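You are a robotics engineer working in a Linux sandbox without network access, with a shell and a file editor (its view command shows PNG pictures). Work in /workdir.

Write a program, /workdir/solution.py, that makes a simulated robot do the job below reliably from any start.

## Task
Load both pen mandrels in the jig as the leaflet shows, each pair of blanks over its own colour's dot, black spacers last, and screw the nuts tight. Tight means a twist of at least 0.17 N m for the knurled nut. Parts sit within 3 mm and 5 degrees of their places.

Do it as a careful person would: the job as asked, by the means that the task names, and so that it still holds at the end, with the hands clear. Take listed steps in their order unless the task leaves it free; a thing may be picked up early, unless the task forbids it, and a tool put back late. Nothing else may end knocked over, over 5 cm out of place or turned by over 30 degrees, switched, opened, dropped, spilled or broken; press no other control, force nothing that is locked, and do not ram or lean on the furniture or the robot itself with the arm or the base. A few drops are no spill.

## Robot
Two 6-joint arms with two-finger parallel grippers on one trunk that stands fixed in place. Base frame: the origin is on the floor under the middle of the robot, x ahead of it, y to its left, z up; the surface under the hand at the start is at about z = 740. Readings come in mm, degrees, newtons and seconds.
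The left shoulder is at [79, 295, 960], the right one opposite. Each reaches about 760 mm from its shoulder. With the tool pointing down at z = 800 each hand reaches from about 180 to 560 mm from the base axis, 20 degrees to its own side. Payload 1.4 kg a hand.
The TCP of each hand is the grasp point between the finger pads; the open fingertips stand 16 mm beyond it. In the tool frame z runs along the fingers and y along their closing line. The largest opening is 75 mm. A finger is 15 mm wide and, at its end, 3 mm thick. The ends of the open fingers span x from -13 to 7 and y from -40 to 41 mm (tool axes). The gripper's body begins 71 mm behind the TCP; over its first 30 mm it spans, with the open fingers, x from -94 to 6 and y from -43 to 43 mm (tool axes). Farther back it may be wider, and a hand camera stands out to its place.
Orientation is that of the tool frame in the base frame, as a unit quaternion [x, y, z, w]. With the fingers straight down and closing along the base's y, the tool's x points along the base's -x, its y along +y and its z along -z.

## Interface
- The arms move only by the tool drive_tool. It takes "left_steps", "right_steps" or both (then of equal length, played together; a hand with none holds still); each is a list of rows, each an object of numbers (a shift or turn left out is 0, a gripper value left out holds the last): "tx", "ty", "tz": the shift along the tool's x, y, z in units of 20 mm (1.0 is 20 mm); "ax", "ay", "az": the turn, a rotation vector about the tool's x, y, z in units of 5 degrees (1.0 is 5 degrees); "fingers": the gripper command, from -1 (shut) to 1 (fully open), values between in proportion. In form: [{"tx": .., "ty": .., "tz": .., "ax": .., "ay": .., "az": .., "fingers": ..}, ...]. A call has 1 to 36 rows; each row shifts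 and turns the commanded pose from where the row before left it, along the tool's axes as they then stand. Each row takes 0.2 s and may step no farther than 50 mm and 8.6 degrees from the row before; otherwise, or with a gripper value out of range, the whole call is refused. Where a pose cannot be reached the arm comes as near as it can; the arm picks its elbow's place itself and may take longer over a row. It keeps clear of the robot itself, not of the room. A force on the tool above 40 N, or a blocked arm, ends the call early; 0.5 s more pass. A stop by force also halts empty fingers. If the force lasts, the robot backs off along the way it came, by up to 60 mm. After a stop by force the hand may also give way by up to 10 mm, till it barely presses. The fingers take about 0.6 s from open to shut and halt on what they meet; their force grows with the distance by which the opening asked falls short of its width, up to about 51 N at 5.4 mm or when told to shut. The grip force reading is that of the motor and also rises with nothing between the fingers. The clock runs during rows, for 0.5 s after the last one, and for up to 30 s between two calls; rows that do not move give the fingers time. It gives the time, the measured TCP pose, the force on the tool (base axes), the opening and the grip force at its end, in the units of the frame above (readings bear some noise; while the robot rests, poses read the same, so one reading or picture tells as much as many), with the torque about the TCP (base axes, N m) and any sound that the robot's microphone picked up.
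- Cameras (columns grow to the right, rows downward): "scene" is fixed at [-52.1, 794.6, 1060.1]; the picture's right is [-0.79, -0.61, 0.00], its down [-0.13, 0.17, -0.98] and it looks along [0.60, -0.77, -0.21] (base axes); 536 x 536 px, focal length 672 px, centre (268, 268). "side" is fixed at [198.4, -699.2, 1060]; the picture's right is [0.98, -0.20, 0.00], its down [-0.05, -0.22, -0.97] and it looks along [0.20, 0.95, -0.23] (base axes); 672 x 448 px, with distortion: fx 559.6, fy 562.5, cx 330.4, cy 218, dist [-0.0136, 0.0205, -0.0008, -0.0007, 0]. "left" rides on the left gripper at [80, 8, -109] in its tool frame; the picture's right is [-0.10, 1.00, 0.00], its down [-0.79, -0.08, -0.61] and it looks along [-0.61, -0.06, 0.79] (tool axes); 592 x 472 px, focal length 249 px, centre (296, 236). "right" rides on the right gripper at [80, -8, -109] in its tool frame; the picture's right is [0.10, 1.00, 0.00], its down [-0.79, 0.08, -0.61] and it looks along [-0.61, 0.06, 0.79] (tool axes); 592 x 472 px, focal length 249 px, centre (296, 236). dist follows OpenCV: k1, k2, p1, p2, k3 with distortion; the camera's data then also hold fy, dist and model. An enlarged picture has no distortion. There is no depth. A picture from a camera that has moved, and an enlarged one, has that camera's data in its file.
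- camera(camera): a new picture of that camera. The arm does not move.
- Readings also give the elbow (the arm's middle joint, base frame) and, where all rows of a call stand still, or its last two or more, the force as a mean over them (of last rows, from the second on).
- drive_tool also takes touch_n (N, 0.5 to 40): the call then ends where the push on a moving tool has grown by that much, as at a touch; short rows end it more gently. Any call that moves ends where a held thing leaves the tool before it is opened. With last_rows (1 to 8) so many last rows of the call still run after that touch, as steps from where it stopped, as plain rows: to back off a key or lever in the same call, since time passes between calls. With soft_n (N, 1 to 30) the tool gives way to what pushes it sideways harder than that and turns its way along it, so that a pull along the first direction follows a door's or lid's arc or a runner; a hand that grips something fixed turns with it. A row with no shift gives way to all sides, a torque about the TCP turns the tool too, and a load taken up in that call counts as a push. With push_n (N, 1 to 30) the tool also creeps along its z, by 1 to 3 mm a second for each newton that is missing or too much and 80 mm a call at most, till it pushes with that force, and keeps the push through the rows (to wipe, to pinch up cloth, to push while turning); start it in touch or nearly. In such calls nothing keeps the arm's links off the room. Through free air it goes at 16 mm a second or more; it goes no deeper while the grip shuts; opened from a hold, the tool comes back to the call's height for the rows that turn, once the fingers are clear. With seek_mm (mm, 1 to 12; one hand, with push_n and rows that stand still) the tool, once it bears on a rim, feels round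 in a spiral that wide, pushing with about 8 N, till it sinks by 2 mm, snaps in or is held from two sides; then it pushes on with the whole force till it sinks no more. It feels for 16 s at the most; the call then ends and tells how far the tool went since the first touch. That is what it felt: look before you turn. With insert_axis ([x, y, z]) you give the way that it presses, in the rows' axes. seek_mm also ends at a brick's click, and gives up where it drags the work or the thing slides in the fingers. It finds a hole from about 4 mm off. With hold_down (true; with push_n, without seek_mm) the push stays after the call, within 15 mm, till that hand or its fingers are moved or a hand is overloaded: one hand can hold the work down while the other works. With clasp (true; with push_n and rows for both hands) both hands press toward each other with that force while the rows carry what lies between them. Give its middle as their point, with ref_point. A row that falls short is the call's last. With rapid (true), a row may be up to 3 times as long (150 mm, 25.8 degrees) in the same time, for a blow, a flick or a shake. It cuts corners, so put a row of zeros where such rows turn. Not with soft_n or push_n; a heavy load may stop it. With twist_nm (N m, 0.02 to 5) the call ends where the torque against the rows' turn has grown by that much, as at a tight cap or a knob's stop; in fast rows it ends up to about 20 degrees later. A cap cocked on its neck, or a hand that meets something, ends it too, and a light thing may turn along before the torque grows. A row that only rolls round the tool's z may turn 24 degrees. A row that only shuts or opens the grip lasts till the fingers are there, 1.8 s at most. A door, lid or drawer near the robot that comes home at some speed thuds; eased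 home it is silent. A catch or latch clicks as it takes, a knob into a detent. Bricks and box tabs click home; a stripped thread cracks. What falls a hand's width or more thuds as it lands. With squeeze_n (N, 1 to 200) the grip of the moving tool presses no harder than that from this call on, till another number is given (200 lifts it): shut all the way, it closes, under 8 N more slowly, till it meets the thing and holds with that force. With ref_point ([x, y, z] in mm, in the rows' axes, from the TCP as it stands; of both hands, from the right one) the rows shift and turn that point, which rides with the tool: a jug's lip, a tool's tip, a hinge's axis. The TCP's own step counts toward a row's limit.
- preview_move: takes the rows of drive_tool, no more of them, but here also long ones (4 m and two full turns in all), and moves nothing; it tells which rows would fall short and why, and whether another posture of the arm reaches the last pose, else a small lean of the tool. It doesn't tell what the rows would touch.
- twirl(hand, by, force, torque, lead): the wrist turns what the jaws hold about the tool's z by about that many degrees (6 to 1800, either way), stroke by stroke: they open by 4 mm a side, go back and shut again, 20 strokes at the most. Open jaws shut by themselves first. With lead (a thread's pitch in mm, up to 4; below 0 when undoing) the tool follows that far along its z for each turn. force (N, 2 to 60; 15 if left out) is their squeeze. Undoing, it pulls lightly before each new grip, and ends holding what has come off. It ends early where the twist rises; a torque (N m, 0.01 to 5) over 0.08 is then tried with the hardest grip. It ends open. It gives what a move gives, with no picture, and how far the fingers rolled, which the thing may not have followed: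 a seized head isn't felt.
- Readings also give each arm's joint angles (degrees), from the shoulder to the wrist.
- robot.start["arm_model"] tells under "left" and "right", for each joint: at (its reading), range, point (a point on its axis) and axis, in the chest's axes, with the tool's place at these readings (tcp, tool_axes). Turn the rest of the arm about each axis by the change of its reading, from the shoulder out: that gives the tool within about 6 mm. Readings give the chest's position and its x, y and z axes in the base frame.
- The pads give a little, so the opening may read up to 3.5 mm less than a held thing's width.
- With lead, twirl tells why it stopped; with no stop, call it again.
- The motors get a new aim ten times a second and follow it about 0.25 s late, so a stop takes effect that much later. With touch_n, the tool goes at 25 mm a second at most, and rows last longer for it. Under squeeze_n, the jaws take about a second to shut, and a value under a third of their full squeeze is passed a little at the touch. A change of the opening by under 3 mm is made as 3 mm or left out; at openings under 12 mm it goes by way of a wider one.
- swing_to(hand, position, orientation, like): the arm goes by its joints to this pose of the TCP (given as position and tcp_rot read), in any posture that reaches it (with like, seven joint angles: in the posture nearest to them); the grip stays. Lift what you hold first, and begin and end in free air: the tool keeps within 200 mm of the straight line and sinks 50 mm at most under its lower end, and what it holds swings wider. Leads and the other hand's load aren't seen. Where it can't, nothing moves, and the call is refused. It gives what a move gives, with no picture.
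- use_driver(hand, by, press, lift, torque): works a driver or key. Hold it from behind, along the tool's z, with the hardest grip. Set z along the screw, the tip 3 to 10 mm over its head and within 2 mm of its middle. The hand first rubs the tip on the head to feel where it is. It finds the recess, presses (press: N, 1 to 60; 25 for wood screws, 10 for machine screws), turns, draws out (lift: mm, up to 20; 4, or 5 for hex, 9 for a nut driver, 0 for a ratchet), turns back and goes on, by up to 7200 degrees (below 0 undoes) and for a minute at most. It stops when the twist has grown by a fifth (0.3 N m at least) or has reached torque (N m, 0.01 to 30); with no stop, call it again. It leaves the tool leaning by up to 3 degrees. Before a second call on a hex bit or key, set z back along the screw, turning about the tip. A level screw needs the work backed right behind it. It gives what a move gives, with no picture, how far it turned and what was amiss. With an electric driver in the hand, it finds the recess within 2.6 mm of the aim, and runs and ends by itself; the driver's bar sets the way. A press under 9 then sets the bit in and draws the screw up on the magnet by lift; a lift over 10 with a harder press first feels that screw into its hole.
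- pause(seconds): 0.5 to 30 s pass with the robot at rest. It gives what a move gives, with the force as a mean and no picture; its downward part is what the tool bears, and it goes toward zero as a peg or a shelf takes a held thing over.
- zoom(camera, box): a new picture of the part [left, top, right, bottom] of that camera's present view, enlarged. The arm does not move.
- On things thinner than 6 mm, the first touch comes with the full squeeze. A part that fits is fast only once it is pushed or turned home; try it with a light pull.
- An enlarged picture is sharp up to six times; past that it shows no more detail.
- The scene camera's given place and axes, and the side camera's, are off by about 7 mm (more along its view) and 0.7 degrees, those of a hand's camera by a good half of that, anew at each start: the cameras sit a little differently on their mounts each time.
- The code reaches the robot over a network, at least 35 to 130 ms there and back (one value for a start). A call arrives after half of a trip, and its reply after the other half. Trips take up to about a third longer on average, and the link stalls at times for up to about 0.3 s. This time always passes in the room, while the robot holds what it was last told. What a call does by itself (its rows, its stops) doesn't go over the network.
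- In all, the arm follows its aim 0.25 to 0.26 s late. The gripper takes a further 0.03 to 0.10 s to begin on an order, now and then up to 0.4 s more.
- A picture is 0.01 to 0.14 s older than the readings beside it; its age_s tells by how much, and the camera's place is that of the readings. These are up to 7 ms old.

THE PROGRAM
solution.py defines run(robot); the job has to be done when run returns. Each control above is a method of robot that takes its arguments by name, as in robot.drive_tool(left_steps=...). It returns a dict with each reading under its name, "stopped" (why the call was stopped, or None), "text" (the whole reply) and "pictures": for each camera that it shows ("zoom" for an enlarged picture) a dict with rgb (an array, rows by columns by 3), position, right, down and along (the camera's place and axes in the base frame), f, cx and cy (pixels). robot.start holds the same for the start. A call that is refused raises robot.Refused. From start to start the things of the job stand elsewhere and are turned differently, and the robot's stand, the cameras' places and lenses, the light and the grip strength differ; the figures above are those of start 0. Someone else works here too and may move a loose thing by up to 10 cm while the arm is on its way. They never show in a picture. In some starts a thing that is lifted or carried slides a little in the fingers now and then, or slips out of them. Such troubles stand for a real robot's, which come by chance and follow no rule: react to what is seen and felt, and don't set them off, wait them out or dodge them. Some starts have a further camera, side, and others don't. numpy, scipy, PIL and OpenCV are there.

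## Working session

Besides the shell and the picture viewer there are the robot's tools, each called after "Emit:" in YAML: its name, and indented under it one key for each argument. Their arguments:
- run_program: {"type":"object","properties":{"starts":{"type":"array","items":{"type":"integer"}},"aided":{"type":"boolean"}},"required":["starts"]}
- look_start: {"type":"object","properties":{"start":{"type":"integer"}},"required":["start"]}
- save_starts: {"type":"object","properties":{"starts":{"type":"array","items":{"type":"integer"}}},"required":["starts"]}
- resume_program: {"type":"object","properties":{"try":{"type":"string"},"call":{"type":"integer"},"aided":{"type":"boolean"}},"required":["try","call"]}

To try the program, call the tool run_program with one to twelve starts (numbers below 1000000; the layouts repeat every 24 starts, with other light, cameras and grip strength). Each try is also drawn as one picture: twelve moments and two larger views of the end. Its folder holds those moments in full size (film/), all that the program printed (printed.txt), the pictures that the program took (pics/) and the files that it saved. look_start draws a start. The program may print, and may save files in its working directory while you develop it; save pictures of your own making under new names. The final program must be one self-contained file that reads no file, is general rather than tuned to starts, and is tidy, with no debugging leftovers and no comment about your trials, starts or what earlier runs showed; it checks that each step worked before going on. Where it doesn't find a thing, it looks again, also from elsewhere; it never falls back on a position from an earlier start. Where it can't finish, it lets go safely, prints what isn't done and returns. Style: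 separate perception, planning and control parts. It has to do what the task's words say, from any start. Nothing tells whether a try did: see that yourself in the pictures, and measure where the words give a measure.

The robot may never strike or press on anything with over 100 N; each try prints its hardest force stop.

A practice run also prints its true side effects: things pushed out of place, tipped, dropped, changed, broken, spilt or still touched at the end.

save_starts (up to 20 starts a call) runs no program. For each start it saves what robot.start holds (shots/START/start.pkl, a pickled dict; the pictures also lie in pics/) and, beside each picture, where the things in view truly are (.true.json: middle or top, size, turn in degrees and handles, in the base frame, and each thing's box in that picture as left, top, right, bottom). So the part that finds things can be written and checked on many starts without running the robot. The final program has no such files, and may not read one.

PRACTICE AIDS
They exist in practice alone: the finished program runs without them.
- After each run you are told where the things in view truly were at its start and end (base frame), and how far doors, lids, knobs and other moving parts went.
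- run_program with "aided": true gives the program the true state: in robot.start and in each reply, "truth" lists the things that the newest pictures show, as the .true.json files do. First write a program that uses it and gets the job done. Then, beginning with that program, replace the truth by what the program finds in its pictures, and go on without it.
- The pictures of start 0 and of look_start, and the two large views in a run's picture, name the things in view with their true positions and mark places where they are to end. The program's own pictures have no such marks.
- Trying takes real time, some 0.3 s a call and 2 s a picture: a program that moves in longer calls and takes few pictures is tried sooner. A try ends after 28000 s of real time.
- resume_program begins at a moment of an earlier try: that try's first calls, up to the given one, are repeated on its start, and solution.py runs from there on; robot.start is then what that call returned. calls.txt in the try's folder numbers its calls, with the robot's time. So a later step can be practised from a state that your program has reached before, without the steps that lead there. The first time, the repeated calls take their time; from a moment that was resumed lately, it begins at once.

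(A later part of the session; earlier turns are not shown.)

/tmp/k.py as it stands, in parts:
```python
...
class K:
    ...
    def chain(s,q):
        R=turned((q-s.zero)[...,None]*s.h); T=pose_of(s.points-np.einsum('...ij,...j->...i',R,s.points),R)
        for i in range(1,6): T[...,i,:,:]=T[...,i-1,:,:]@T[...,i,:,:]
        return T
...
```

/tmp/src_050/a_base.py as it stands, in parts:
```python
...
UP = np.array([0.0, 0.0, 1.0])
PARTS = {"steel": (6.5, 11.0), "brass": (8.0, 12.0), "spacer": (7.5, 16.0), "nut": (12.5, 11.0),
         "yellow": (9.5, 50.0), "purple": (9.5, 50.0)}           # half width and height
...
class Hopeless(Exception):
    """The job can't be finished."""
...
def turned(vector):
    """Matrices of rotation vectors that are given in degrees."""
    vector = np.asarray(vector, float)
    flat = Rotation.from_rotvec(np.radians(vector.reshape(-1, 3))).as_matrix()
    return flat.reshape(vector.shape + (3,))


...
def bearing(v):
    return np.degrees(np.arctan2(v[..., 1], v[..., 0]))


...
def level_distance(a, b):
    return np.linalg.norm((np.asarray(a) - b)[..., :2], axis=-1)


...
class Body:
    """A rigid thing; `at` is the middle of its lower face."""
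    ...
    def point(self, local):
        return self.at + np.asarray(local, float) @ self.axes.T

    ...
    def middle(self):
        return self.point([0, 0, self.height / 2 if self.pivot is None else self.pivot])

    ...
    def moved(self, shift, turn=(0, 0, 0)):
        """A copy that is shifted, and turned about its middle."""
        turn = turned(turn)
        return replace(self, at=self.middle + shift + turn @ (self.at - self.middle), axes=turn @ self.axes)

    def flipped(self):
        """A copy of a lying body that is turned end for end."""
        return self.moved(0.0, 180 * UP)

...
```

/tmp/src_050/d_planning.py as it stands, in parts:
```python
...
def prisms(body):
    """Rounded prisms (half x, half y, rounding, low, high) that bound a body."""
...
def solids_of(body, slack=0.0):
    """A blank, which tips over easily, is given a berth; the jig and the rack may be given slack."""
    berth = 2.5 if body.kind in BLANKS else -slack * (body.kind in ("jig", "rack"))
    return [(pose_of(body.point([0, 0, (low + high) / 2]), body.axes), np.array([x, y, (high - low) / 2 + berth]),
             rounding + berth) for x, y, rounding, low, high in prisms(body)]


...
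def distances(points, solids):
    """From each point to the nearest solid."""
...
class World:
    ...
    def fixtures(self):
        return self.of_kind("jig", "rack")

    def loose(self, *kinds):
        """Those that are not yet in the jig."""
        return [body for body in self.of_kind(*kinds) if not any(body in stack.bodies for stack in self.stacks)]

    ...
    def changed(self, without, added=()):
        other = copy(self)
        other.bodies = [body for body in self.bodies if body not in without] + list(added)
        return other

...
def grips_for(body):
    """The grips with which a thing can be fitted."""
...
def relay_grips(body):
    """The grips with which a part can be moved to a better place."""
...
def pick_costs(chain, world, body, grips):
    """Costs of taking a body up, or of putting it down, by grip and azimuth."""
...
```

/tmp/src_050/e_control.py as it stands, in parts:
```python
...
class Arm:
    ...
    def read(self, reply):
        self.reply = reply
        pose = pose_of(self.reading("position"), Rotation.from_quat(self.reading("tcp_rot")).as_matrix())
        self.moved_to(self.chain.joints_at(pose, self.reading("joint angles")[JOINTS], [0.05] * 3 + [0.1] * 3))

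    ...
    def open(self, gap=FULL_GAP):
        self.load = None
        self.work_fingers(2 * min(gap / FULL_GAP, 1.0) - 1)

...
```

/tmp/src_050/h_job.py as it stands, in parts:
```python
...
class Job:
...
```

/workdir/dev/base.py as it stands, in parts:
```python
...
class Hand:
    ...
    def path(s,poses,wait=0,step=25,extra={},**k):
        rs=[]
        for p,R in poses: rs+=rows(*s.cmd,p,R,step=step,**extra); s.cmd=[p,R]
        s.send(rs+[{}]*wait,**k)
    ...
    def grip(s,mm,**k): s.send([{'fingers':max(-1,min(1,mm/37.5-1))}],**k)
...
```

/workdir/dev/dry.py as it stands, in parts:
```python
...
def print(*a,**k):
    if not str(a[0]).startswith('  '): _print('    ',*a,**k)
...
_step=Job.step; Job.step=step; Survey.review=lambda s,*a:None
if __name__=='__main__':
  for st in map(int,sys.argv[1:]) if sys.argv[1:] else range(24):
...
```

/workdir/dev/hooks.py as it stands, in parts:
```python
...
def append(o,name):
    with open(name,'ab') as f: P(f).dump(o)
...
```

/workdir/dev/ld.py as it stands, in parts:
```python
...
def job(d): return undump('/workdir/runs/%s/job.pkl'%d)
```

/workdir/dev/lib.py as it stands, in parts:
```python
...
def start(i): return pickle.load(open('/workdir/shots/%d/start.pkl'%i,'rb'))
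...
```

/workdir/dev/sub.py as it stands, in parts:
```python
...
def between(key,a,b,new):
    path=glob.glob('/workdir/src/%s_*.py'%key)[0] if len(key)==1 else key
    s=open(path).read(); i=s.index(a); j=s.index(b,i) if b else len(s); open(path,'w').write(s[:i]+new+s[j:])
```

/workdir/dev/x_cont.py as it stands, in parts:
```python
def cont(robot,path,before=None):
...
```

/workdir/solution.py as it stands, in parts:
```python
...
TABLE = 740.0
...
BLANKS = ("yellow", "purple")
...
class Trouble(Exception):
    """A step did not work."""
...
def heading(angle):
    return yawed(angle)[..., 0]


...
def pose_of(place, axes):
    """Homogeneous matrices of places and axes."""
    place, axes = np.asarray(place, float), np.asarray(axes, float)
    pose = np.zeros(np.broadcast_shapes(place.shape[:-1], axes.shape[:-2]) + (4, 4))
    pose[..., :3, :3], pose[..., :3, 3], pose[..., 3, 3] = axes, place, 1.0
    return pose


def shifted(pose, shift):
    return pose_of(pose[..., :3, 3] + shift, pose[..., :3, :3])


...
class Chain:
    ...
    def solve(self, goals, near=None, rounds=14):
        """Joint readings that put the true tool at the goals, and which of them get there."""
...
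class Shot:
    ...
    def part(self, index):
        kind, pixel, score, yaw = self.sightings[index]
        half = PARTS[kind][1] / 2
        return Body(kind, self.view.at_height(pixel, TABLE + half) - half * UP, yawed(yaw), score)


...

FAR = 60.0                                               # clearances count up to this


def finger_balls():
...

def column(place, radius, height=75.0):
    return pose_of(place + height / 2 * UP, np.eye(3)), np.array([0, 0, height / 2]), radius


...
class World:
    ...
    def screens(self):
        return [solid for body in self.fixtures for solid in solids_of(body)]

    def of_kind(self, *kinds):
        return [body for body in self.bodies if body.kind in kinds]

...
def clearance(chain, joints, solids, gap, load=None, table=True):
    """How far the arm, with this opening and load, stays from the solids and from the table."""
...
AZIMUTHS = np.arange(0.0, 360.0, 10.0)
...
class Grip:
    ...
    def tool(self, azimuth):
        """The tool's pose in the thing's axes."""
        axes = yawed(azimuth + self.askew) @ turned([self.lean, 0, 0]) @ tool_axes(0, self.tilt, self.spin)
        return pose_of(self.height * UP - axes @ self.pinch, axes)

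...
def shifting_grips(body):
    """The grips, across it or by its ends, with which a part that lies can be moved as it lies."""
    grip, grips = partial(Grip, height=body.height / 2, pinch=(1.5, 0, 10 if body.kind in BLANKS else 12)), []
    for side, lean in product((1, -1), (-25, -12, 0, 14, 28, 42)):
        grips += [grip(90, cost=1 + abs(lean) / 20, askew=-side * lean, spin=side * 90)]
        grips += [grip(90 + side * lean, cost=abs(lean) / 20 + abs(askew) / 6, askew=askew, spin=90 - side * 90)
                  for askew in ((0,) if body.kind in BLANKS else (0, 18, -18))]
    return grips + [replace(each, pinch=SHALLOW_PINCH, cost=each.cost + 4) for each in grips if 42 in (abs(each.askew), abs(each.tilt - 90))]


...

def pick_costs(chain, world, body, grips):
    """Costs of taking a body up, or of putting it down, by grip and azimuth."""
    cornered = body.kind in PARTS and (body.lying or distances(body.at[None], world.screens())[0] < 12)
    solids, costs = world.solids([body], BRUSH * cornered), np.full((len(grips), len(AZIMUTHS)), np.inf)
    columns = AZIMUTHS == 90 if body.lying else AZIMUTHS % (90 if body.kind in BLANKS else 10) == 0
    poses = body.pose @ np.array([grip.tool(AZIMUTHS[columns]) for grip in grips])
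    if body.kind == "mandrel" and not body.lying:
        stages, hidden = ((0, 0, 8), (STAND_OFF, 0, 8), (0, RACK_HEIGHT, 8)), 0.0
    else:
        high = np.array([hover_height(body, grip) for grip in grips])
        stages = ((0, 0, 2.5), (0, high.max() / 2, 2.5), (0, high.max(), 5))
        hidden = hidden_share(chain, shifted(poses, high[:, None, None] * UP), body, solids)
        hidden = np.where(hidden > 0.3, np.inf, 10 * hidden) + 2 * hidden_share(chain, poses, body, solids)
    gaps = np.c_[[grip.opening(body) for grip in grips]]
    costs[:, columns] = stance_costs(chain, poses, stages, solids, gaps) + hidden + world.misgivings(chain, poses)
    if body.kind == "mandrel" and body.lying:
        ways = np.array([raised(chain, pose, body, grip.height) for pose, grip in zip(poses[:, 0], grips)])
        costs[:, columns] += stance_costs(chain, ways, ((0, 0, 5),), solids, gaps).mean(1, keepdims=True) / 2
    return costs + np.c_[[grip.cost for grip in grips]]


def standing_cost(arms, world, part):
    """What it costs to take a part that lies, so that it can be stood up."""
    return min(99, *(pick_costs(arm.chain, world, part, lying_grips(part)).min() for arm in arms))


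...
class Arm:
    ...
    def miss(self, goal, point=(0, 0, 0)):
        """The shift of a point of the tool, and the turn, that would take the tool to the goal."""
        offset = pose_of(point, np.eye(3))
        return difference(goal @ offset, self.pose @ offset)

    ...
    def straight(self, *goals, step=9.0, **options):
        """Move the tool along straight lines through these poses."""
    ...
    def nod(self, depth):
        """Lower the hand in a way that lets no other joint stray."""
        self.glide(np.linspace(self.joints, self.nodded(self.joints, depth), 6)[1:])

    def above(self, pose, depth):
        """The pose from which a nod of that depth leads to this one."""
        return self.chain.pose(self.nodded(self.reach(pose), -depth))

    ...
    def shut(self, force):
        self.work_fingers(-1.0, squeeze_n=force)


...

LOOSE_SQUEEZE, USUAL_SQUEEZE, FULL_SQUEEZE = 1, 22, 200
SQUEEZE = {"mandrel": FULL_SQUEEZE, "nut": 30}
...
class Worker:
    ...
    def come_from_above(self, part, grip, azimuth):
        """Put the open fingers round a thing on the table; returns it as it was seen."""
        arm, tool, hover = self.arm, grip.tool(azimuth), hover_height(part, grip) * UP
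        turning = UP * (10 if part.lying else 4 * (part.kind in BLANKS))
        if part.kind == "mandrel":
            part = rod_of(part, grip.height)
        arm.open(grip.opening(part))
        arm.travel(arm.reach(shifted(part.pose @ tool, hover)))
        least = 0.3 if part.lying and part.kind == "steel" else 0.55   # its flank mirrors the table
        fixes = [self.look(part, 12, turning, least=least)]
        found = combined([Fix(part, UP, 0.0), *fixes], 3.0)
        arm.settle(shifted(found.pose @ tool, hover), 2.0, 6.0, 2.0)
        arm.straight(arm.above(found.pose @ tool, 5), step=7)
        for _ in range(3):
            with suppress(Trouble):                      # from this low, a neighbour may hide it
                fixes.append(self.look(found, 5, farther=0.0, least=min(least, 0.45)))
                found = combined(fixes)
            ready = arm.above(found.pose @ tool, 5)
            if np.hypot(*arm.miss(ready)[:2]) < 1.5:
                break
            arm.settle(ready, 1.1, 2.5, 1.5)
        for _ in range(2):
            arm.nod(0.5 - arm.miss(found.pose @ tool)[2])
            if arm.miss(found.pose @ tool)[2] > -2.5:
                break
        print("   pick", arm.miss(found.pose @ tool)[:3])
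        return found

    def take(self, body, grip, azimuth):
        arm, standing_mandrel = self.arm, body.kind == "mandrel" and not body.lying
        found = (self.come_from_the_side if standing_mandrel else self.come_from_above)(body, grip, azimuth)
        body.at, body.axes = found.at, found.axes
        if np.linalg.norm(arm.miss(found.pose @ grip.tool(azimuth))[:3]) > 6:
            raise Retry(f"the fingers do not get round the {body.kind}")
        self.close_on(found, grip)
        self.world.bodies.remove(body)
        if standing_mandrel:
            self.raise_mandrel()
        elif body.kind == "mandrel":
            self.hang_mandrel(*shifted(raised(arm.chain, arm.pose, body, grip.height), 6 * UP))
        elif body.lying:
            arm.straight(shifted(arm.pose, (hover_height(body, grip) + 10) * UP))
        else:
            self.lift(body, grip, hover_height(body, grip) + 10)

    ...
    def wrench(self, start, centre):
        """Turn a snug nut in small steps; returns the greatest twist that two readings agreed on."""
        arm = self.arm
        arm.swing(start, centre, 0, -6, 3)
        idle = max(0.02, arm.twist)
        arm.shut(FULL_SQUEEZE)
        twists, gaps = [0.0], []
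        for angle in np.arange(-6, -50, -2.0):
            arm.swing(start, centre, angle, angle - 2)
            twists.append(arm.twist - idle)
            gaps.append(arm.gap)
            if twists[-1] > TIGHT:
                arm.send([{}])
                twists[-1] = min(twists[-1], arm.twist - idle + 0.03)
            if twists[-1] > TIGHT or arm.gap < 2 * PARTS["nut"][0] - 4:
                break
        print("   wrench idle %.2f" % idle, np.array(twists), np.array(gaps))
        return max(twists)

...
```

```bash
cd /workdir; cat /tmp/n8.py; cat dev/ld.py; cat dev/x_full.py; cat dev/x_cont.py; cat dev/x_b2.py; cat dev/ev_lie.py; cat dev/hooks.py
```

```text
exec(open('/workdir/dev/ld.py').read())
J=job('052_start83'); W=J.world
print([(b.kind,b.at.round(1),round(b.yaw,1)) for b in W.fixtures]); print([ (c[0][:2,3].round(),round(float(c[2]))) for c in W.clutter if c[0][1,3]>0])
b=W.loose('steel')[0]; print(b.middle,b.yaw,b.axes[:,2]); W.mishaps=[]
first=Body('steel',b.at,b.axes).moved(np.array([387,298,746.5])-b.middle,(171-b.yaw)*UP)
for name,body in (('first',first),('end',b)):
  W2=W.changed([b],[body])
  for flip in (0,1):
    x=body.flipped() if flip else body; W3=W2.changed([body],[x])
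    for gn,grips in (('lying',lying_grips(x)),('shift',shifting_grips(x))):
        a=J.arms[0]; out=[]
        for B in (6.,0.):
            BRUSH=B; c=pick_costs(a.chain,W3,x,grips).min(1); k=c.argmin(); g=grips[k]
            out.append('%.1f (tilt %d askew %d spin %d z%d) n%d'%(c[k],g.tilt,g.askew,g.spin,g.pinch[2],np.isfinite(c).sum()))
        print(name,flip,gn,*out)
exec(open('/workdir/dev/lib.py').read()); _l=locate,find_pinched; exec(open('/workdir/dev/hooks.py').read()); locate,find_pinched=_l
def job(d): return undump('/workdir/runs/%s/job.pkl'%d)
VERBOSE[0]=0
_print=print
def print(*a,**k):
    with open('detail.txt','a') as f: _print(*a,file=f,**k)
    if str(a[0]).startswith(('calls','Traceback','The job','Both')) or 'Error' in str(a[0]): _print(*a,**k)
_take,_screw,_step,_review=Job.take,Worker.screw_down,Job.step,Survey.review
def take(s,T):
    r=T.arm.robot; print('  >',T.body.kind,T.body.at[:2].round(),T.arm.side[0],'tilt',T.grip.tilt,'lean',T.grip.lean,'askew',T.grip.askew,'az',T.taking,T.leaving,'cost %.1f'%T.cost,T.goal.at[:2] if isinstance(T.goal,Body) else T.goal and T.goal.colour,'call',r.n,'see',SEEN[0],'t %.0f'%r.t); _take(s,T)
def screw_down(s,*a):
    r=s.arm.robot; print('  > screw',s.arm.side[0],a[1].tilt,a[2],'call',r.n,'see',SEEN[0],'t %.0f'%r.t); _screw(s,*a)
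SETB=[0]
def step(s):
    try: _step(s)
    except (Trouble,Hopeless):
        SETB[0]+=1; r=s.arms[0].robot; print('   !%d'%SETB[0],' '.join(f.name for f in traceback.extract_tb(__import__('sys').exc_info()[2])[2:]),'call',r.n,'see',SEEN[0],'gap',[a.gap for a in s.arms]); snap(r,'setback%d'%SETB[0]); raise
NSHOT=[0]; _strays=Survey.strays
def strays(s,arm,shot,lost):
    NSHOT[0]+=1; r=_strays(s,arm,shot,lost); append(shot,'review%d.pkl'%SETB[0]); return r
Survey.strays=strays
def review(s,*a):
    NSHOT[0]=0
    try: _review(s,*a)
    finally:
        print('   review',NSHOT[0],[(b.kind,b.middle.round(),bool(b.lying),round(b.yaw),round(float(b.score),2)) for b in s.world.bodies[-1:]],s.world.missing())
Job.take,Worker.screw_down,Job.step,Survey.review=take,screw_down,step,review
_run=run
def run(robot):
    robot=Counter(robot); J=[]; init=Job.__init__; t=time.time()
    def keep(s,*a): J.append(s); init(s,*a)
    Job.__init__=keep
    try: _run(robot)
    except Exception: print(traceback.format_exc()[-900:])
    snap(robot,'end')
    dump(J[0],'job.pkl'); dump([l for l in LOG if l[0]!='see'],'log.pkl')
    print('calls',robot.n,'setbacks',SETB[0],'t %.0f'%robot.t,'real %.0f'%(time.time()-t),[len(s.bodies) for s in J[0].world.stacks],[s.tight for s in J[0].world.stacks])
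def cont(robot,path,before=None):
    robot,J=resumed(robot,path+'/job.pkl'); W=J.world; t=time.time()
    for a in J.arms:
        a.robot=robot; a.read(robot.start); a.aim=a.joints; a.command=a.chain.read_pose(a.joints); a.load=None
    for s in W.stacks: s.threaded=getattr(s,'threaded',s.tight)
    J.worker=None; Survey.run=lambda s:None
    try:
        if before: before(J)
        J.work(); print('Both done')
    except (Hopeless,Trouble) as e: print('The job is not done',e)
    except Exception: print(traceback.format_exc()[-900:])
    J.finish(); snap(robot,'end'); dump(J,'job.pkl'); dump([l for l in LOG if l[0]!='see'],'log.pkl')
    print('calls',robot.n,'setbacks',SETB[0],'t %.0f'%robot.t,'real %.0f'%(time.time()-t),[len(s.bodies) for s in W.stacks],[s.tight for s in W.stacks])
def run(robot):
    r=robot.camera(camera='left')
    print([(t['name'],t['centre'],t['tilt'],t.get('foot_top_z')) for t in r['truth'] if t['centre'][2]>860 and ('spacer' in t['name'] or 'mandrel' in t['name'])], r['left_position'])
import sys
exec(open('/workdir/dev/ld.py').read())
kind=sys.argv[1]; rng=np.random.default_rng(1); ok=n=0
for d in sys.argv[2:]:
    J=job(d); W=J.world; W.mishaps=[]
    if kind=='mandrel':
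        for s in W.stacks: s.bodies=s.bodies[:0]
        W.bodies=[b for b in W.bodies if b.at[2]<760 and b.kind!='mandrel' or b is W.of_kind('mandrel')[0]]
    out=[]
    for t in range(400):
        b=resting_poses(kind)[0]; b=replace(b,feature=None,pivot=None)
        spot=W.spots[rng.integers(len(W.spots))]+np.r_[rng.normal(size=2)*25,0]
        b=b.moved(0.,rng.uniform(0,360)*UP); b=b.moved((spot-b.at)*[1,1,0]+TABLE*UP)
        pts=b.point(np.outer(np.linspace(0,b.height,12),UP))
        if distances(pts,W.solids()).min()<(12 if kind=='mandrel' else PARTS[kind][0]+2) or b.at[0]<200: continue
        W2=W.changed([],[b]); t0=time.time()
        if kind=='mandrel': T=raising(J.arms,W2,b)
        else:
            b2=handier(J.arms,W,b); W2=W.changed([],[b2]); T=bring_out(J.arms,W2,[b2],W2.stacks[:1]); b=b2
        n+=1; ok+=T is not None
        out.append('%s:%d:%s'%(b.middle[:2].round().astype(int),bearing(b.axes[:,2]),T and ('%s%d/%.0f'%(T.arm.side[0],T.grip.tilt,T.cost)+('L' if T.goal is not None and T.goal.lying else '') if T.body is b else 'other')))
        if len(out)>=8: break
    print(d,' '.join(out).replace('[ ','['))
print(ok,'of',n)
import pickle, os, time, io, glob, traceback, json
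from PIL import Image
np.set_printoptions(precision=2,suppress=True,linewidth=200)
class Counter:
    def __init__(s,robot): s.__dict__.update(robot=robot,n=0,start=robot.start,Refused=robot.Refused,t=robot.start['time_s'],truth=robot.start.get('truth'),last=robot.start)
    def __getattr__(s,k):
        f=getattr(s.robot,k)
        def g(*a,**kw):
            s.n+=1; r=f(*a,**kw); s.t=r.get('time_s',s.t)
            if 'left_position' in r:
                s.last=r; h='left' if 'left_steps' in kw or kw.get('hand')=='left' else 'right'; rows=kw.get(h+'_steps',())
                if k!='camera': open('readings.txt','a').write('%d %.1f %s %s n%d %s p%s F%s T%s gap %.1f g %.0f %s %s\n'%(s.n,s.t,k[:5],h[0],len(rows),{a:b for a,b in kw.items() if a in('rapid','twist_nm','squeeze_n','touch_n','soft_n','push_n')} or '',np.round(r[h+'_position'],1),np.round(r[h+'_wrist_force'],0),np.round(r[h+'_torque'],2),r[h+'_finger_gap'],r[h+'_gripper_force'],r.get('stopped') or '',{a:b for a,b in r.items() if not a.startswith(('left','right','chest')) and a not in('text','pictures','time_s','stopped','truth')} or ''))
            if any('out of reach' in q for q in r) or 'short' in r.get('text',''): open('readings.txt','a').write('TEXT '+r['text'][:900].replace('\n',' | ')+'\n')
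            if r.get('truth'): s.truth=r['truth']
            return r
        return g
NAMES=('Fix','Body','View','Shot','Chain','World','Arm','Survey','Job','Transfer','Grip','Stack','Worker','Lookout')
class P(pickle.Pickler):
    def persistent_id(s,o):
        if type(o).__name__=='Counter': return 'robot'
        if type(o).__name__=='function' and o.__name__ in globals(): return o.__name__
        if isinstance(o,type) and o.__name__ in NAMES : return o.__name__
    def reducer_override(s,o):
        if type(o).__name__ in NAMES and not isinstance(o,type):
            import copyreg
            d={k:v for k,v in o.__dict__.items() if k!='edges'}
            if 'rgb' in d: d['rgb']=cv2.imencode('.png',d['rgb'])[1].tobytes()
            return copyreg._reconstructor,(type(o),object,None),d
        return NotImplemented
def dump(o,name):
    with open(name,'wb') as f: P(f).dump(o)
def append(o,name):
    with open(name,'ab') as f: P(f).dump(o)
def each(name):
    with open(name,'rb') as f:
        while f.peek(1):
            o=undump(f)
            if isinstance(o,list): yield from o
            else: yield o
def undump(name,robot=None):
    class U(pickle.Unpickler):
        def persistent_load(s,k): return robot if k=='robot' else globals()[k]
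    def setstate(s,d):
        s.__dict__.update(d)
        if isinstance(s.rgb,bytes): s.rgb=cv2.imdecode(np.frombuffer(s.rgb,np.uint8),-1)
    View.__setstate__=setstate
    return U(open(name,'rb') if isinstance(name,str) else name).load()
VERBOSE=[1]; LOG=[]; SEEN=[0]
def _wrap():
    global locate,find_pinched
    g,t,l,fp=Arm.glide,Arm.tap,locate,find_pinched
    def glide(s,way,*a,**k):
        b=s.joints; g(s,way,*a,**k); LOG.append(('glide',s.side,b,np.array(way),s.aim,s.joints,s.chain.loads(s.joints),s.load.kind if s.load else None,s.bias(s.joints)))
    def tap(s,w):
        b=s.joints; st=s.stiction.copy(); t(s,w); LOG.append(('tap',s.side,b,w,st,s.joints,s.chain.loads(b),s.load.kind if s.load else None,s.bias(s.joints)))
    def loc(body,view,*a,**k): return show(l(body,view,*a,**k),body,view,a,k)
    def pin(body,p,h,view,*a): return show(fp(body,p,h,view,*a),body,view,(p,h,*a),{'pinched':1})
    def show(f,body,view,a,k):
        if os.getcwd().count('/runs/') or os.path.exists('pics'):
            img=view.rgb.copy()
            for u in view.project(contour(f,view.eye,3)[0]):
                if np.abs(u).max()<1e4: cv2.circle(img,tuple(np.round(u*8).astype(int)),6,(0,255,0),-1,cv2.LINE_AA,3)
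            img=np.ascontiguousarray(img[::-1,::-1]); cv2.putText(img,'%s %.2f'%(f.kind,f.score),(5,460),0,.7,(255,0,0),2)
            if VERBOSE[0]: print('  see',SEEN[0]+1,f.kind,f.middle-body.middle,turn_of(f.axes@body.axes.T).round(1),'%.2f'%f.score)
            SEEN[0]+=1; Image.fromarray(img).save('see_%03d.jpg'%SEEN[0],quality=88); v=copy(view); v.forget(); append(('see',SEEN[0],body,f,v,a,k),'sees.pkl')
        return f
    Arm.glide,Arm.tap,locate,find_pinched=glide,tap,loc,pin
_wrap()
def snap(robot,name,cam='scene',box=None):
    p=(robot.zoom(camera=cam,box=box)['pictures']['zoom'] if box else robot.camera(camera=cam)['pictures'][cam]); Image.fromarray(np.asarray(p['rgb'])).save(name+'.png')
def resumed(robot,path):
    """state saved by an earlier try"""
    robot=Counter(robot); return robot,undump('/workdir/runs/'+path,robot)
def draw(view,pts,col=(0,255,0),img=None,k=1):
    img=cv2.resize(view.rgb,None,fx=k,fy=k,interpolation=cv2.INTER_CUBIC) if img is None else img
    for u in (view.project(pts)+.5)*k-.5:
        if np.abs(u).max()<1e4: cv2.circle(img,tuple(np.round(u*8).astype(int)),6,col,-1,cv2.LINE_AA,3)
    return img
```

```bash
cd /workdir; cp -r src /tmp/src_052; cat dev/lib.py; cat dev/sub.py; grep -n "def resting_poses" -A14 src/b_perception.py; cat dev/x_inject.py; grep -n "BRUSH\|slack" src/*.py
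```

```text
import glob,pickle,json,sys,time,os
from PIL import Image
for p in sorted(glob.glob('/workdir/src/[a-z]_*.py')): exec(compile(open(p).read(),p,'exec'))
np.set_printoptions(precision=2,suppress=True,linewidth=200)
def start(i): return pickle.load(open('/workdir/shots/%d/start.pkl'%i,'rb'))
def kind_of(n): return next((k for k in PARTS if k in n),'mandrel')
def things(i):
    th={}
    for f in glob.glob('/workdir/shots/%d/pics/*.true.json'%i):
        for t in json.load(open(f))['things']: th[(t['name'],tuple(t['centre']))]=t
    return list(th.values())
def load(f):
    c=pickle.load(open(f+'.pkl','rb')); c['rgb']=np.array(Image.open(f+'.png')); return c
def draw(view,pts,col=(0,255,0),img=None,k=1):
    img=cv2.resize(view.rgb,None,fx=k,fy=k,interpolation=cv2.INTER_CUBIC) if img is None else img
    for u in (view.project(pts)+.5)*k-.5:
        if np.abs(u).max()<1e4: cv2.circle(img,tuple(np.round(u*8).astype(int)),6,col,-1,cv2.LINE_AA,3)
    return img
import glob
def sub(key,a,b,n=1):
    path=glob.glob('/workdir/src/%s_*.py'%key)[0] if len(key)==1 else key
    s=open(path).read(); assert a in s,(path,a); open(path,'w').write(s.replace(a,b,n))
def between(key,a,b,new):
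    path=glob.glob('/workdir/src/%s_*.py'%key)[0] if len(key)==1 else key
    s=open(path).read(); i=s.index(a); j=s.index(b,i) if b else len(s); open(path,'w').write(s[:i]+new+s[j:])
654:def resting_poses(kind):
655-    """The ways in which a thing can rest at the origin of the table; one that lies has its y downward."""
656-    if kind == "mandrel":
657-        body, rest, angles = replace(shank_of(Body(kind, np.zeros(3))), pivot=59.0), COLLAR_FLAT, np.arange(0.0, 360, 8)
658-    else:
659-        body, rest, angles = Body(kind, np.zeros(3)), PARTS[kind][0], np.arange(0.0, 180, 10)
660-    lying = [body.moved(rest * UP - body.middle, turn_of(yawed(angle) @ turned([-90, 0, 0]))) for angle in angles]
661-    return lying + [body.moved(0.0, angle * UP) for angle in range(0, 90 if kind in BLANKS else 1 if kind in PARTS else 60, 10)]
662-
663-
664-def seen_toward(kind, view, pixel):
665-    """The poses in which a thing that rests on the table would show at this pixel."""
666-    return [body.moved(view.at_height(pixel, TABLE + body.middle[2]) - body.middle) for body in resting_poses(kind)]
667-
668-
# lets go of held things on purpose, to practise finding them again
KINDS={'mandrel':2,'steel':1,'yellow':1,'purple':0,'brass':1,'spacer':1,'nut':1}
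INJ={'left':None,'rng':None}
_take3=Job.take
def take3(s,T):
    if INJ['rng'] is None: INJ['rng']=np.random.default_rng(int(abs(s.arms[0].robot.start['left_position'][0])*10)+SEED)
    INJ['left']=None; _take3(s,T)
    if KINDS[T.body.kind]>0 and isinstance(T.goal,Stack):
        KINDS[T.body.kind]-=1; INJ['left']=int(INJ['rng'].integers(8,36) if T.body.kind=='mandrel' else INJ['rng'].integers(2,26))
Job.take=take3
_rec=Job.recover
def rec(s): INJ['left']=None; return _rec(s)
Job.recover=rec
_drive=Arm.drive
SEED=0
def drive(s,aims,**o):
    if INJ['left'] is None or s.load is None or o: return _drive(s,aims,**o)
    if len(aims)<=INJ['left']:
        INJ['left']-=len(aims); return _drive(s,aims,**o)
    k=max(INJ['left'],1); INJ['left']=None; _drive(s,aims[:k])
    topple=s.load.kind=='mandrel' and KINDS['mandrel']==0 and TOPPLE
    print('   INJECT',s.load.kind,s.pose[:3,3].round(),'call',s.robot.n,'topple' if topple else '')
    if topple:
        s.straight(pose_of(s.pose[:3,3]+60*UP,s.pose[:3,:3]@turned([0,INJ['rng'].choice([-12,12]),INJ['rng'].choice([-14,14])])))
        s.read(s.robot.drive_tool(**{s.side+'_steps':[{'fingers':.5},{},{},{}]}))
    else: s.read(s.robot.drive_tool(**{s.side+'_steps':[{'fingers':2*(s.gap+7)/75-1}]}))
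    s.read(s.robot.drive_tool(**{s.side+'_steps':[{'fingers':-1.}]}))
    if s.gap<2: raise Stopped('the held thing left (on purpose)')
    if len(aims)>k: _drive(s,aims[k:])
Arm.drive=drive
TOPPLE=True
src/b_perception.py:585:def settle(body, view, slack=0.1):
src/b_perception.py:586:    """Fit a part in one view, letting its distance vary by the share slack, and rate it."""
src/b_perception.py:588:    spread = [slack * distance] * 3 + [0, 0, 20 if body.kind in BLANKS else 0]
src/d_planning.py:44:def solids_of(body, slack=0.0):
src/d_planning.py:45:    """A blank, which tips over easily, is given a berth; the jig and the rack may be given slack."""
src/d_planning.py:46:    berth = 2.5 if body.kind in BLANKS else -slack * (body.kind in ("jig", "rack"))
src/d_planning.py:105:    def solids(self, without=(), slack=0.0):
src/d_planning.py:107:                                            for solid in solids_of(body, slack)]
src/d_planning.py:281:BRUSH = 6.0                                              # how far the fingers may be bent aside by the jig
src/d_planning.py:379:def slack_of(chain, joints):
src/d_planning.py:393:        slack = slack_of(chain, joints[rows])
src/d_planning.py:394:        costs[rows] += 6 / np.clip(room - least + 1, 0.1, 14) + 3 / (np.minimum(slack, 15) + 1)
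src/d_planning.py:395:        rows[rows] = (room > least) & (slack > 1)
src/d_planning.py:420:    solids, costs = world.solids([body], BRUSH * cornered), np.full((len(grips), len(AZIMUTHS)), np.inf)
src/d_planning.py:497:    free = (reached & (slack_of(arm.chain, joints) > 2) & (np.abs(joints[:, 4] - 90) < 60)
src/d_planning.py:699:    return poses[np.argmax(reached & (slack_of(arm.chain, joints) > 3))]
```

```bash
cd /workdir; cat > dev/ev_corner.py <<'E'
import sys
exec(open('/workdir/dev/ld.py').read())
def cases(d,n=10):
    J=job(d); W=J.world; W.mishaps=[]; rng=np.random.default_rng(int(d.split('start')[1]))
    W.bodies=[b for b in W.bodies if b not in W.loose(*PARTS)]
    k=0
    while k<n:
        kind,lying=[('steel',1),('steel',0),('spacer',1),('nut',0),('yellow',1),('brass',1),('steel',1)][rng.integers(7)]
        f=W.fixtures[rng.integers(2)]; fx,fy=prisms(f)[1][:2]
        b=Body(kind,np.zeros(3),turned([-90,0,0]) if lying else np.eye(3))
        if rng.random()<fx/(fx+fy): nrm=np.array([0,rng.choice([-1,1]),0.]); p=np.array([rng.uniform(-fx,fx),nrm[1]*fy,0])
        else: nrm=np.array([rng.choice([-1,1]),0,0.]); p=np.array([nrm[0]*fx,rng.uniform(-fy,fy),0])
        nrm=f.axes@nrm; p=f.point(p)
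        yaw=rng.uniform(0,360) if rng.random()<.5 else bearing(nrm)+rng.choice([0,0,90])
        b=b.moved(0.,yaw*UP); r,h=PARTS[kind]
        reach=(abs(b.axes[:,2]@nrm)*h/2+abs(b.axes[:,0]@nrm)*r) if lying else r
        b=b.moved(p+nrm*(reach+rng.uniform(0,2))+(r if lying else h/2)*UP-b.middle)
        if distances(b.middle[None],W.clutter)[0]<15 or distances(b.middle[None],solids_of(W.fixtures[f is W.fixtures[0]]))[0]<reach: continue
        # only sides that face the work
        if min(level_distance(b.middle,a.chain.points[0]) for a in J.arms)>560: continue
        k+=1; yield J,W,b,f,nrm
if __name__=='__main__':
  res=[]
  for d in sys.argv[1:]:
    out=[]
    for J,W,b,f,nrm in cases(d):
        best=np.inf
        for x in [b]+[b.flipped()]*bool(b.lying):
            W2=W.changed([],[x])
            for grips in (grips_for(x),relay_grips(x))[:2 if x is b else 1]:
                for a in J.arms: best=min(best,pick_costs(a.chain,W2,x,grips).min())
        res.append(best); out.append('%s%s/%s/%d:%s'%(b.kind[:3],'L'*bool(b.lying),f.kind[0],bearing(nrm),'%.0f'%best))
    print(d[-2:],' '.join(out))
  print(np.isfinite(res).sum(),'of',len(res))
E
time (python3 dev/ev_corner.py 052_start{81,82,83,84,85,86} > /tmp/c1.txt & python3 dev/ev_corner.py 052_start{87,88,89,90,91,92} > /tmp/c2.txt; wait); cat /tmp/c1.txt /tmp/c2.txt
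```

```text
81 steL/j/91:9 steL/r/92:8 ste/r/92:3 braL/j/1:7 steL/r/-87:8 nut/j/91:8 steL/r/92:4 spaL/j/-88:7 steL/r/2:13 braL/r/92:15
82 ste/j/-178:2 spaL/r/-88:8 steL/j/-178:6 braL/r/-88:5 ste/r/-88:6 ste/j/-178:2 steL/j/91:4 nut/r/91:16 steL/r/91:8 braL/j/91:6
83 braL/j/-89:6 yelL/j/-179:4 spaL/j/0:14 braL/r/0:inf ste/j/-179:3 yelL/r/-89:3 braL/j/-179:6 yelL/j/-89:5 steL/j/0:10 spaL/j/0:inf
84 yelL/r/2:3 braL/r/-87:5 steL/j/0:inf ste/j/0:12 braL/j/-179:6 steL/r/-87:5 steL/j/0:7 braL/r/2:8 steL/r/-87:4 nut/j/90:5
85 yelL/j/0:inf steL/j/0:13 ste/j/0:10 spaL/j/0:inf yelL/r/179:inf braL/j/0:inf spaL/j/89:6 ste/j/89:4 spaL/r/-90:2 steL/r/89:4
86 steL/r/-89:5 yelL/j/179:4 spaL/j/179:6 spaL/r/-179:4 spaL/r/-89:6 braL/r/90:inf yelL/j/179:4 nut/j/89:3 steL/r/90:inf steL/r/90:inf
50 of 60
87 yelL/r/179:3 ste/r/179:2 steL/j/179:5 ste/r/89:3 spaL/r/179:5 steL/r/-90:5 steL/j/0:9 steL/j/179:6 steL/j/0:inf nut/j/0:inf
88 nut/j/1:inf braL/j/-88:5 ste/j/-178:2 nut/j/-178:3 steL/r/-88:3 steL/j/-178:6 ste/r/-178:2 steL/j/-178:6 spaL/r/-88:5 ste/j/1:11
89 steL/r/0:3 ste/r/-90:2 spaL/j/178:6 spaL/r/0:6 spaL/r/-90:3 braL/j/88:4 yelL/r/179:3 yelL/j/178:3 spaL/r/-90:2 steL/j/178:6
90 yelL/j/-178:6 nut/r/-179:7 spaL/r/-89:4 steL/j/-88:7 steL/r/-89:4 nut/r/-89:9 yelL/j/1:inf ste/j/-178:2 nut/j/-178:3 ste/r/90:3
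91 braL/j/-179:5 braL/j/-179:4 spaL/j/-179:5 steL/r/-89:7 nut/r/-179:3 yelL/r/-89:4 nut/r/90:11 ste/r/-89:3 nut/j/-89:2 yelL/r/-89:3
92 nut/r/-85:12 spaL/r/-85:3 yelL/j/0:inf steL/r/94:inf braL/r/94:inf steL/r/-85:3 ste/r/-175:2 spaL/r/-85:9 yelL/r/4:7 steL/j/89:8
53 of 60
real	0m28.837s
user	0m51.461s
sys	0m3.419s
```

```bash
cd /workdir; cat > /tmp/e1.py <<'E'
import sys; sys.path.insert(0,'/workdir/dev'); from sub import *
between('d','def solids_of(body, slack=0.0):','def column(','''def solids_of(body, lenient=False):
    """A blank, which tips over easily, is given a berth; if lenient, the fingers may brush the jig and the rack."""
    berth, shapes = 2.5 * (body.kind in BLANKS), prisms(body)
    if lenient and body.kind in ("jig", "rack"):         # and they may come down on the foot
        berth, shapes = -BRUSH, shapes[:1]
    return [(pose_of(body.point([0, 0, (low + high) / 2]), body.axes), np.array([x, y, (high - low) / 2 + berth]),
             rounding + berth) for x, y, rounding, low, high in shapes]


''')
sub('d','''BRUSH = 6.0                                              # how far the fingers may be bent aside by the jig
''','')
sub('d','''FAR = 60.0                                               # clearances count up to this
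''','''FAR = 60.0                                               # clearances count up to this
BRUSH = 6.0                                              # how far the fingers may be bent aside by the jig
''')
sub('d','def solids(self, without=(), slack=0.0):','def solids(self, without=(), lenient=False):')
sub('d','solids_of(body, slack)]','solids_of(body, lenient)]')
sub('d','''    def of_kind(self, *kinds):''','''    def by_a_foot(self, body):
        """Whether a part rests on the table close to the jig or the rack."""
        return (body.kind in PARTS and body.at[2] < TABLE + 15
                and distances(body.point(np.outer([0, 1], body.height * UP)), self.screens()).min() < PARTS[body.kind][0] + 12)

    def of_kind(self, *kinds):''')
between('d','def pick_costs(chain, world, body, grips):','    columns = AZIMUTHS == 90','''def grip_costs(chain, world, body, grips, lenient):
    solids, costs = world.solids([body], lenient), np.full((len(grips), len(AZIMUTHS)), np.inf)
''')
sub('d','''def standing_cost(''','''def pick_costs(chain, world, body, grips):
    """Costs of taking a body up, or of putting it down, by grip and azimuth."""
    costs = grip_costs(chain, world, body, grips, False)
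    if body.kind in PARTS and (body.lying or distances(body.at[None], world.screens())[0] < PARTS[body.kind][0] + 6):
        return np.minimum(costs, grip_costs(chain, world, body, grips, True) + np.where(costs < np.inf, 2, 6))
    return costs


def way_out(arm, world, part):
    """The level shift of the hand that draws a part farthest into the open."""
    shifts, solids = np.multiply.outer([12.0, 30.0], heading(AZIMUTHS)), world.solids([part])
    joints, reached = arm.chain.solve(shifted(arm.pose, shifts), arm.joints)
    room = distances(part.middle * [1, 1, 0] + (TABLE + 4) * UP + shifts, solids) + clearance(arm.chain, joints, solids, arm.gap, table=False)
    return shifts[-1, np.where(reached, room, -FAR).sum(0).argmax()]


def standing_cost(''')
sub('d','''        grips += [grip(90, cost=1 + abs(lean) / 20, askew=-side * lean, spin=side * 90)]
''','''        grips += [grip(90 + aside, cost=1 + abs(lean) / 20 + abs(aside) / 4, askew=-side * lean, spin=side * 90)
                  for aside in ((0,) if body.kind in BLANKS else (0, 15, -15))]
''')
sub('g','''        arm.straight(arm.above(found.pose @ tool, 5), step=7)
''','''        low = 8 if self.world.by_a_foot(found) else 5
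        arm.straight(arm.above(found.pose @ tool, low), step=7)
''')
sub('g','ready = arm.above(found.pose @ tool, 5)','ready = arm.above(found.pose @ tool, low)')
sub('g','''    def take(self, body, grip, azimuth):''','''    def draw_out(self, part):
        """Fingers that have come down on the foot of the jig or the rack can still drag a part away from it."""
        arm = self.arm
        arm.nod(-0.5)
        arm.shut(GENTLE_SQUEEZE)
        arm.straight(shifted(arm.pose, way_out(arm, self.world, part)), step=4)

    def take(self, body, grip, azimuth):''')
sub('g','''        if np.linalg.norm(arm.miss(found.pose @ grip.tool(azimuth))[:3]) > 6:
''','''        miss = arm.miss(found.pose @ grip.tool(azimuth))[:3]
        if miss[2] < -3 and self.world.by_a_foot(body):
            self.draw_out(body)
            raise Trouble(f"the {body.kind} had to be drawn into the open")
        if np.linalg.norm(miss) > 6:
''')
sub('g','LOOSE_SQUEEZE, USUAL_SQUEEZE, FULL_SQUEEZE = 1, 22, 200','LOOSE_SQUEEZE, GENTLE_SQUEEZE, USUAL_SQUEEZE, FULL_SQUEEZE = 1, 10, 22, 200')
sub('g','twists, gaps = [0.0], []','twists = [0.0]')
sub('g','''            gaps.append(arm.gap)
''','')
sub('g',', np.array(twists), np.array(gaps))',', np.array(twists))')
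E
python3 /tmp/e1.py
cat > dev/build.py <<'E'
import sys,glob,re
parts=sorted(glob.glob('/workdir/src/[a-z]_*.py'))
s='\n'.join(open(p).read().rstrip('\n')+'\n' for p in parts)
if not sys.argv[1:]: s=re.sub(r'(?m)^ *print\("   .*\n','',s)
for extra in sys.argv[1:]:
    s+='\n\n'+open('/workdir/dev/%s.py'%extra).read()
open('/workdir/solution.py','w').write(s)
compile(s,'solution.py','exec'); print(len(s.splitlines()),'lines')
E
time (python3 dev/ev_corner.py 052_start{81,82,83,84,85,86} > /tmp/c1.txt & python3 dev/ev_corner.py 052_start{87,88,89,90,91,92} > /tmp/c2.txt; wait); cat /tmp/c1.txt /tmp/c2.txt; sed -i 's/for B in (6.,0.):/for B in (6.,):/' /tmp/n8.py; python3 /tmp/n8.py
```

```text
81 steL/j/91:14 steL/r/92:12 ste/r/92:9 braL/j/1:13 steL/r/-87:13 nut/j/91:8 steL/r/92:10 spaL/j/-88:12 steL/r/2:18 braL/r/92:14
82 ste/j/-178:5 spaL/r/-88:11 steL/j/-178:11 braL/r/-88:10 ste/r/-88:9 ste/j/-178:8 steL/j/91:9 nut/r/91:11 steL/r/91:13 braL/j/91:11
83 braL/j/-89:8 yelL/j/-179:10 spaL/j/0:19 braL/r/0:10 ste/j/-179:6 yelL/r/-89:9 braL/j/-179:10 yelL/j/-89:7 steL/j/0:15 spaL/j/0:18
84 yelL/r/2:4 braL/r/-87:9 steL/j/0:25 ste/j/0:18 braL/j/-179:11 steL/r/-87:10 steL/j/0:12 braL/r/2:9 steL/r/-87:5 nut/j/90:5
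85 yelL/j/0:inf steL/j/0:18 ste/j/0:15 spaL/j/0:inf yelL/r/179:11 braL/j/0:inf spaL/j/89:12 ste/j/89:8 spaL/r/-90:4 steL/r/89:6
86 steL/r/-89:11 yelL/j/179:4 spaL/j/179:11 spaL/r/-179:9 spaL/r/-89:12 braL/r/90:24 yelL/j/179:4 nut/j/89:3 steL/r/90:inf steL/r/90:18
56 of 60
87 yelL/r/179:3 ste/r/179:8 steL/j/179:11 ste/r/89:7 spaL/r/179:9 steL/r/-90:10 steL/j/0:13 steL/j/179:11 steL/j/0:20 nut/j/0:14
88 nut/j/1:inf braL/j/-88:7 ste/j/-178:5 nut/j/-178:3 steL/r/-88:9 steL/j/-178:10 ste/r/-178:8 steL/j/-178:11 spaL/r/-88:9 ste/j/1:17
89 steL/r/0:9 ste/r/-90:8 spaL/j/178:11 spaL/r/0:10 spaL/r/-90:5 braL/j/88:9 yelL/r/179:3 yelL/j/178:5 spaL/r/-90:4 steL/j/178:11
90 yelL/j/-178:10 nut/r/-179:7 spaL/r/-89:6 steL/j/-88:12 steL/r/-89:9 nut/r/-89:8 yelL/j/1:inf ste/j/-178:3 nut/j/-178:3 ste/r/90:7
91 braL/j/-179:10 braL/j/-179:10 spaL/j/-179:10 steL/r/-89:13 nut/r/-179:3 yelL/r/-89:10 nut/r/90:9 ste/r/-89:8 nut/j/-89:2 yelL/r/-89:9
92 nut/r/-85:9 spaL/r/-85:5 yelL/j/0:inf steL/r/94:13 braL/r/94:9 steL/r/-85:9 ste/r/-175:6 spaL/r/-85:14 yelL/r/4:13 steL/j/89:12
57 of 60
[('jig', array([442.8,   4. , 740.1]), np.float64(0.6)), ('rack', array([470.3, 253.7, 740. ]), np.float64(-179.4))]
[(array([346., 452.]), 93), (array([334., 468.]), 90), (array([358., 436.]), 90), (array([366., 420.]), 87), (array([322., 496.]), 74), (array([358., 392.]), 72), (array([302., 652.]), 45), (array([354., 528.]), 44), (array([298., 632.]), 40)]
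[405.81 296.53 746.5 ] 2.660873326728939 [-0.05  1.    0.  ]
first 0 lying 9.6 (tilt 68 askew 0 spin 0 z13) n6
first 0 shift 9.9 (tilt 78 askew 0 spin 0 z12) n4
first 1 lying inf (tilt 60 askew 0 spin 0 z13) n0
first 1 shift 9.9 (tilt 102 askew 0 spin 180 z12) n4
end 0 lying inf (tilt 60 askew 0 spin 0 z13) n0
end 0 shift inf (tilt 90 askew 25 spin 90 z12) n0
end 1 lying inf (tilt 60 askew 0 spin 0 z13) n0
end 1 shift inf (tilt 90 askew 25 spin 90 z12) n0
real	0m56.650s
user	1m40.316s
sys	0m6.779s
```

```bash
cd /workdir; cat > /tmp/e1.py <<'E'
import sys; sys.path.insert(0,'/workdir/dev'); from sub import *
between('d','    def solids(self, without=(), lenient=False):','    def screens(','''    def solids(self, without=(), lenient=False):
        clutter = [(pose, half, rounding - 2 * BRUSH * lenient) for pose, half, rounding in self.clutter]
        return self.STAND + clutter + [solid for body in self.bodies if body not in without for solid in solids_of(body, lenient)]

''')
E
python3 /tmp/e1.py; python3 /tmp/n8.py; grep -n "steel\|!\|Setback\|pick" runs/052_start83/detail.txt | tail -30; tail -5 runs/052_start83/calls.txt
```

```text
[('jig', array([442.8,   4. , 740.1]), np.float64(0.6)), ('rack', array([470.3, 253.7, 740. ]), np.float64(-179.4))]
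[(array([346., 452.]), 93), (array([334., 468.]), 90), (array([358., 436.]), 90), (array([366., 420.]), 87), (array([322., 496.]), 74), (array([358., 392.]), 72), (array([302., 652.]), 45), (array([354., 528.]), 44), (array([298., 632.]), 40)]
[405.81 296.53 746.5 ] 2.660873326728939 [-0.05  1.    0.  ]
first 0 lying 9.6 (tilt 68 askew 0 spin 0 z13) n6
first 0 shift 9.2 (tilt 90 askew 0 spin 0 z12) n12
first 1 lying inf (tilt 60 askew 0 spin 0 z13) n0
first 1 shift 9.2 (tilt 90 askew 0 spin 180 z12) n12
end 0 lying inf (tilt 60 askew 0 spin 0 z13) n0
end 0 shift 15.8 (tilt 75 askew 25 spin 90 z12) n2
end 1 lying inf (tilt 60 askew 0 spin 0 z13) n0
end 1 shift 15.8 (tilt 105 askew -25 spin -90 z12) n2
37:   pick [ 0.81 -0.39  0.84]
44:  > steel [361. 216.] l tilt 45 lean 0.0 askew 0.0 az 330.0 330.0 cost 5.2 purple call 237 see 52 t 422
45:   pick [-1.91 -1.07 -0.15]
47:   !1 deliver thread_part engage carry travel follow glide glide drive send call 253 see 55 gap [0.0, 27.2]
48:Setback: the left arm was stopped: stopped in row 24 (left hand): the held thing left the tool; the commanded pose is now the measured one.
49:   review 4 [('steel', array([386., 293., 746.]), True, 171, 0.75)] []
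50:  > steel [ 349. -228.] r tilt 45 lean 0.0 askew 0.0 az 40.0 50.0 cost 5.4 purple call 295 see 154 t 514
51:   pick [-0.82  0.94  0.23]
59:   pick [0.56 0.53 1.38]
67:   pick [ 0.57 -0.35 -0.04]
75:   pick [0.37 0.4  0.03]
83:   pick [-1.46  0.65 -1.84]
85:   !2 deliver thread_part engage carry travel follow glide glide drive send call 489 see 208 gap [0.0, 32.6]
86:Setback: the left arm was stopped: stopped in row 13 (left hand): the held thing left the tool; the commanded pose is now the measured one.
89:   pick [1.01 1.22 1.82]
97:   pick [ 0.77 -0.42  0.01]
107:   pick [-0.18 -0.32  0.1 ]
114:  > steel [572. -14.] r tilt 45 lean 0.0 askew 0.0 az 70.0 40.0 cost 6.1 yellow call 655 see 264 t 1067
115:   pick [-1.09 -1.09 -1.31]
122:  > steel [387. 298.] l tilt 76 lean 0.0 askew 0 az 90.0 310.0 cost 10.2 [310.  40.] call 693 see 275 t 1130
123:   pick [ 0.36 -0.55 -6.06]
124:   !3 take take take call 757 see 279 gap [23.7, 27.5]
125:Setback: the fingers do not get round the steel.
126:  > steel [390. 298.] l tilt 68 lean 0.0 askew 15 az 90.0 290.0 cost 13.4 [310. -40.] call 760 see 279 t 1231
127:   pick [-4.26  2.29 -3.4 ]
128:   !4 take take take close_on call 769 see 281 gap [0.0, 27.5]
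129:Setback: the fingers did not close on the steel as they should.
130:   review 4 [('steel', array([406., 297., 746.]), True, 3, 0.82)] []
131:   !5  call 809 see 395 gap [12.2, 27.5]
133:The purple side still lacks: steel, spacer, nut.
809 1307.4 s zoom
810 1309.3 s camera
811 1310.2 s swing_to
812 1316.0 s drive_tool
813 1316.0 s camera
```

```bash
cd /workdir; cat > dev/x_b2.py <<'E'
def run(robot):
    def before(J):
        W=J.world; b=W.loose('steel')[0]; W.mishaps=[]; J.doubted=[]
        if robot.start['time_s']<1200:
            W.bodies.remove(b); W.bodies.append(Body('steel',b.at,b.axes).moved(np.array([387,298,746.5])-b.middle,(171-b.yaw)*UP))
        d=Job.deliver
        def deliver(s,T):
            d(s,T)
            if isinstance(T.goal,Stack): raise Hopeless('enough')
        Job.deliver=deliver
    cont(robot,'052_start83',before)
E
python3 dev/build.py hooks x_full x_cont x_b2
```

```text
3360 lines
```

Emit:
resume_program:
  try: "052_start83"
  call: 813

```text
start 83: the program ran to its end; ended at 1576 s after 161 calls; force stops 0; side effects: none; picture: runs/053_start83/film.png
truly, at the start (base frame, mm): pen mandrel middle [436.0, 250.0, 871.0], turned -90.0 degrees; steel bushing middle [569.0, -19.0, 745.0], turned -83.0 degrees; purple pen blank middle [304.0, -138.0, 765.0], turned -109.0 degrees; brass bushing middle [232.0, -175.0, 746.0], turned -163.0 degrees; purple pen blank middle [504.0, 359.0, 765.0], turned 124.0 degrees; steel bushing middle [344.0, -231.0, 745.0], turned -106.0 degrees; black spacer middle [402.0, -216.0, 748.0], turned -76.0 degrees; pen mandrel middle [504.0, 250.0, 871.0], turned -90.0 degrees; steel bushing middle [360.0, 213.0, 745.0], turned -87.0 degrees; yellow pen blank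 middle [576.0, 324.0, 765.0], turned 21.0 degrees; brass bushing middle [330.0, -75.0, 746.0], turned 177.0 degrees; yellow pen blank middle [321.0, -16.0, 765.0], turned -30.0 degrees; steel bushing middle [490.0, -196.0, 745.0], turned 123.0 degrees; black spacer middle [531.0, -67.0, 748.0], turned -29.0 degrees; knurled nut middle [368.0, -122.0, 745.0], turned -87.0 degrees; knurled nut middle [595.0, -115.0, 745.0], turned -150.0 degrees
truly, at the end (base frame, mm): pen mandrel middle [440.0, -55.0, 871.0], turned -147.0 degrees; steel bushing middle [440.0, -55.0, 952.0], turned -115.0 degrees; purple pen blank middle [440.0, 55.0, 860.0], turned 1.0 degrees; brass bushing middle [440.0, -55.0, 891.0], turned -118.0 degrees; purple pen blank middle [440.0, 55.0, 922.0], turned 90.0 degrees; steel bushing middle [440.0, 55.0, 829.0], turned -96.0 degrees; black spacer middle [402.0, -216.0, 748.0], turned -76.0 degrees; pen mandrel middle [440.0, 55.0, 871.0], turned -151.0 degrees; steel bushing middle [440.0, 55.0, 952.0], turned -36.0 degrees; yellow pen blank middle [440.0, -55.0, 922.0], turned 90.0 degrees; brass bushing middle [440.0, 55.0, 891.0], turned -151.0 degrees; yellow pen blank middle [440.0, -55.0, 860.0], turned -91.0 degrees; steel bushing middle [440.0, -55.0, 829.0], turned 150.0 degrees; black spacer middle [531.0, -67.0, 748.0], turned -29.0 degrees; knurled nut middle [368.0, -122.0, 745.0], turned -87.0 degrees; knurled nut middle [595.0, -115.0, 745.0], turned -150.0 degrees
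The job is not done enough
calls 161 setbacks 1 t 1576 real 123 [6, 6] [False, False]
```

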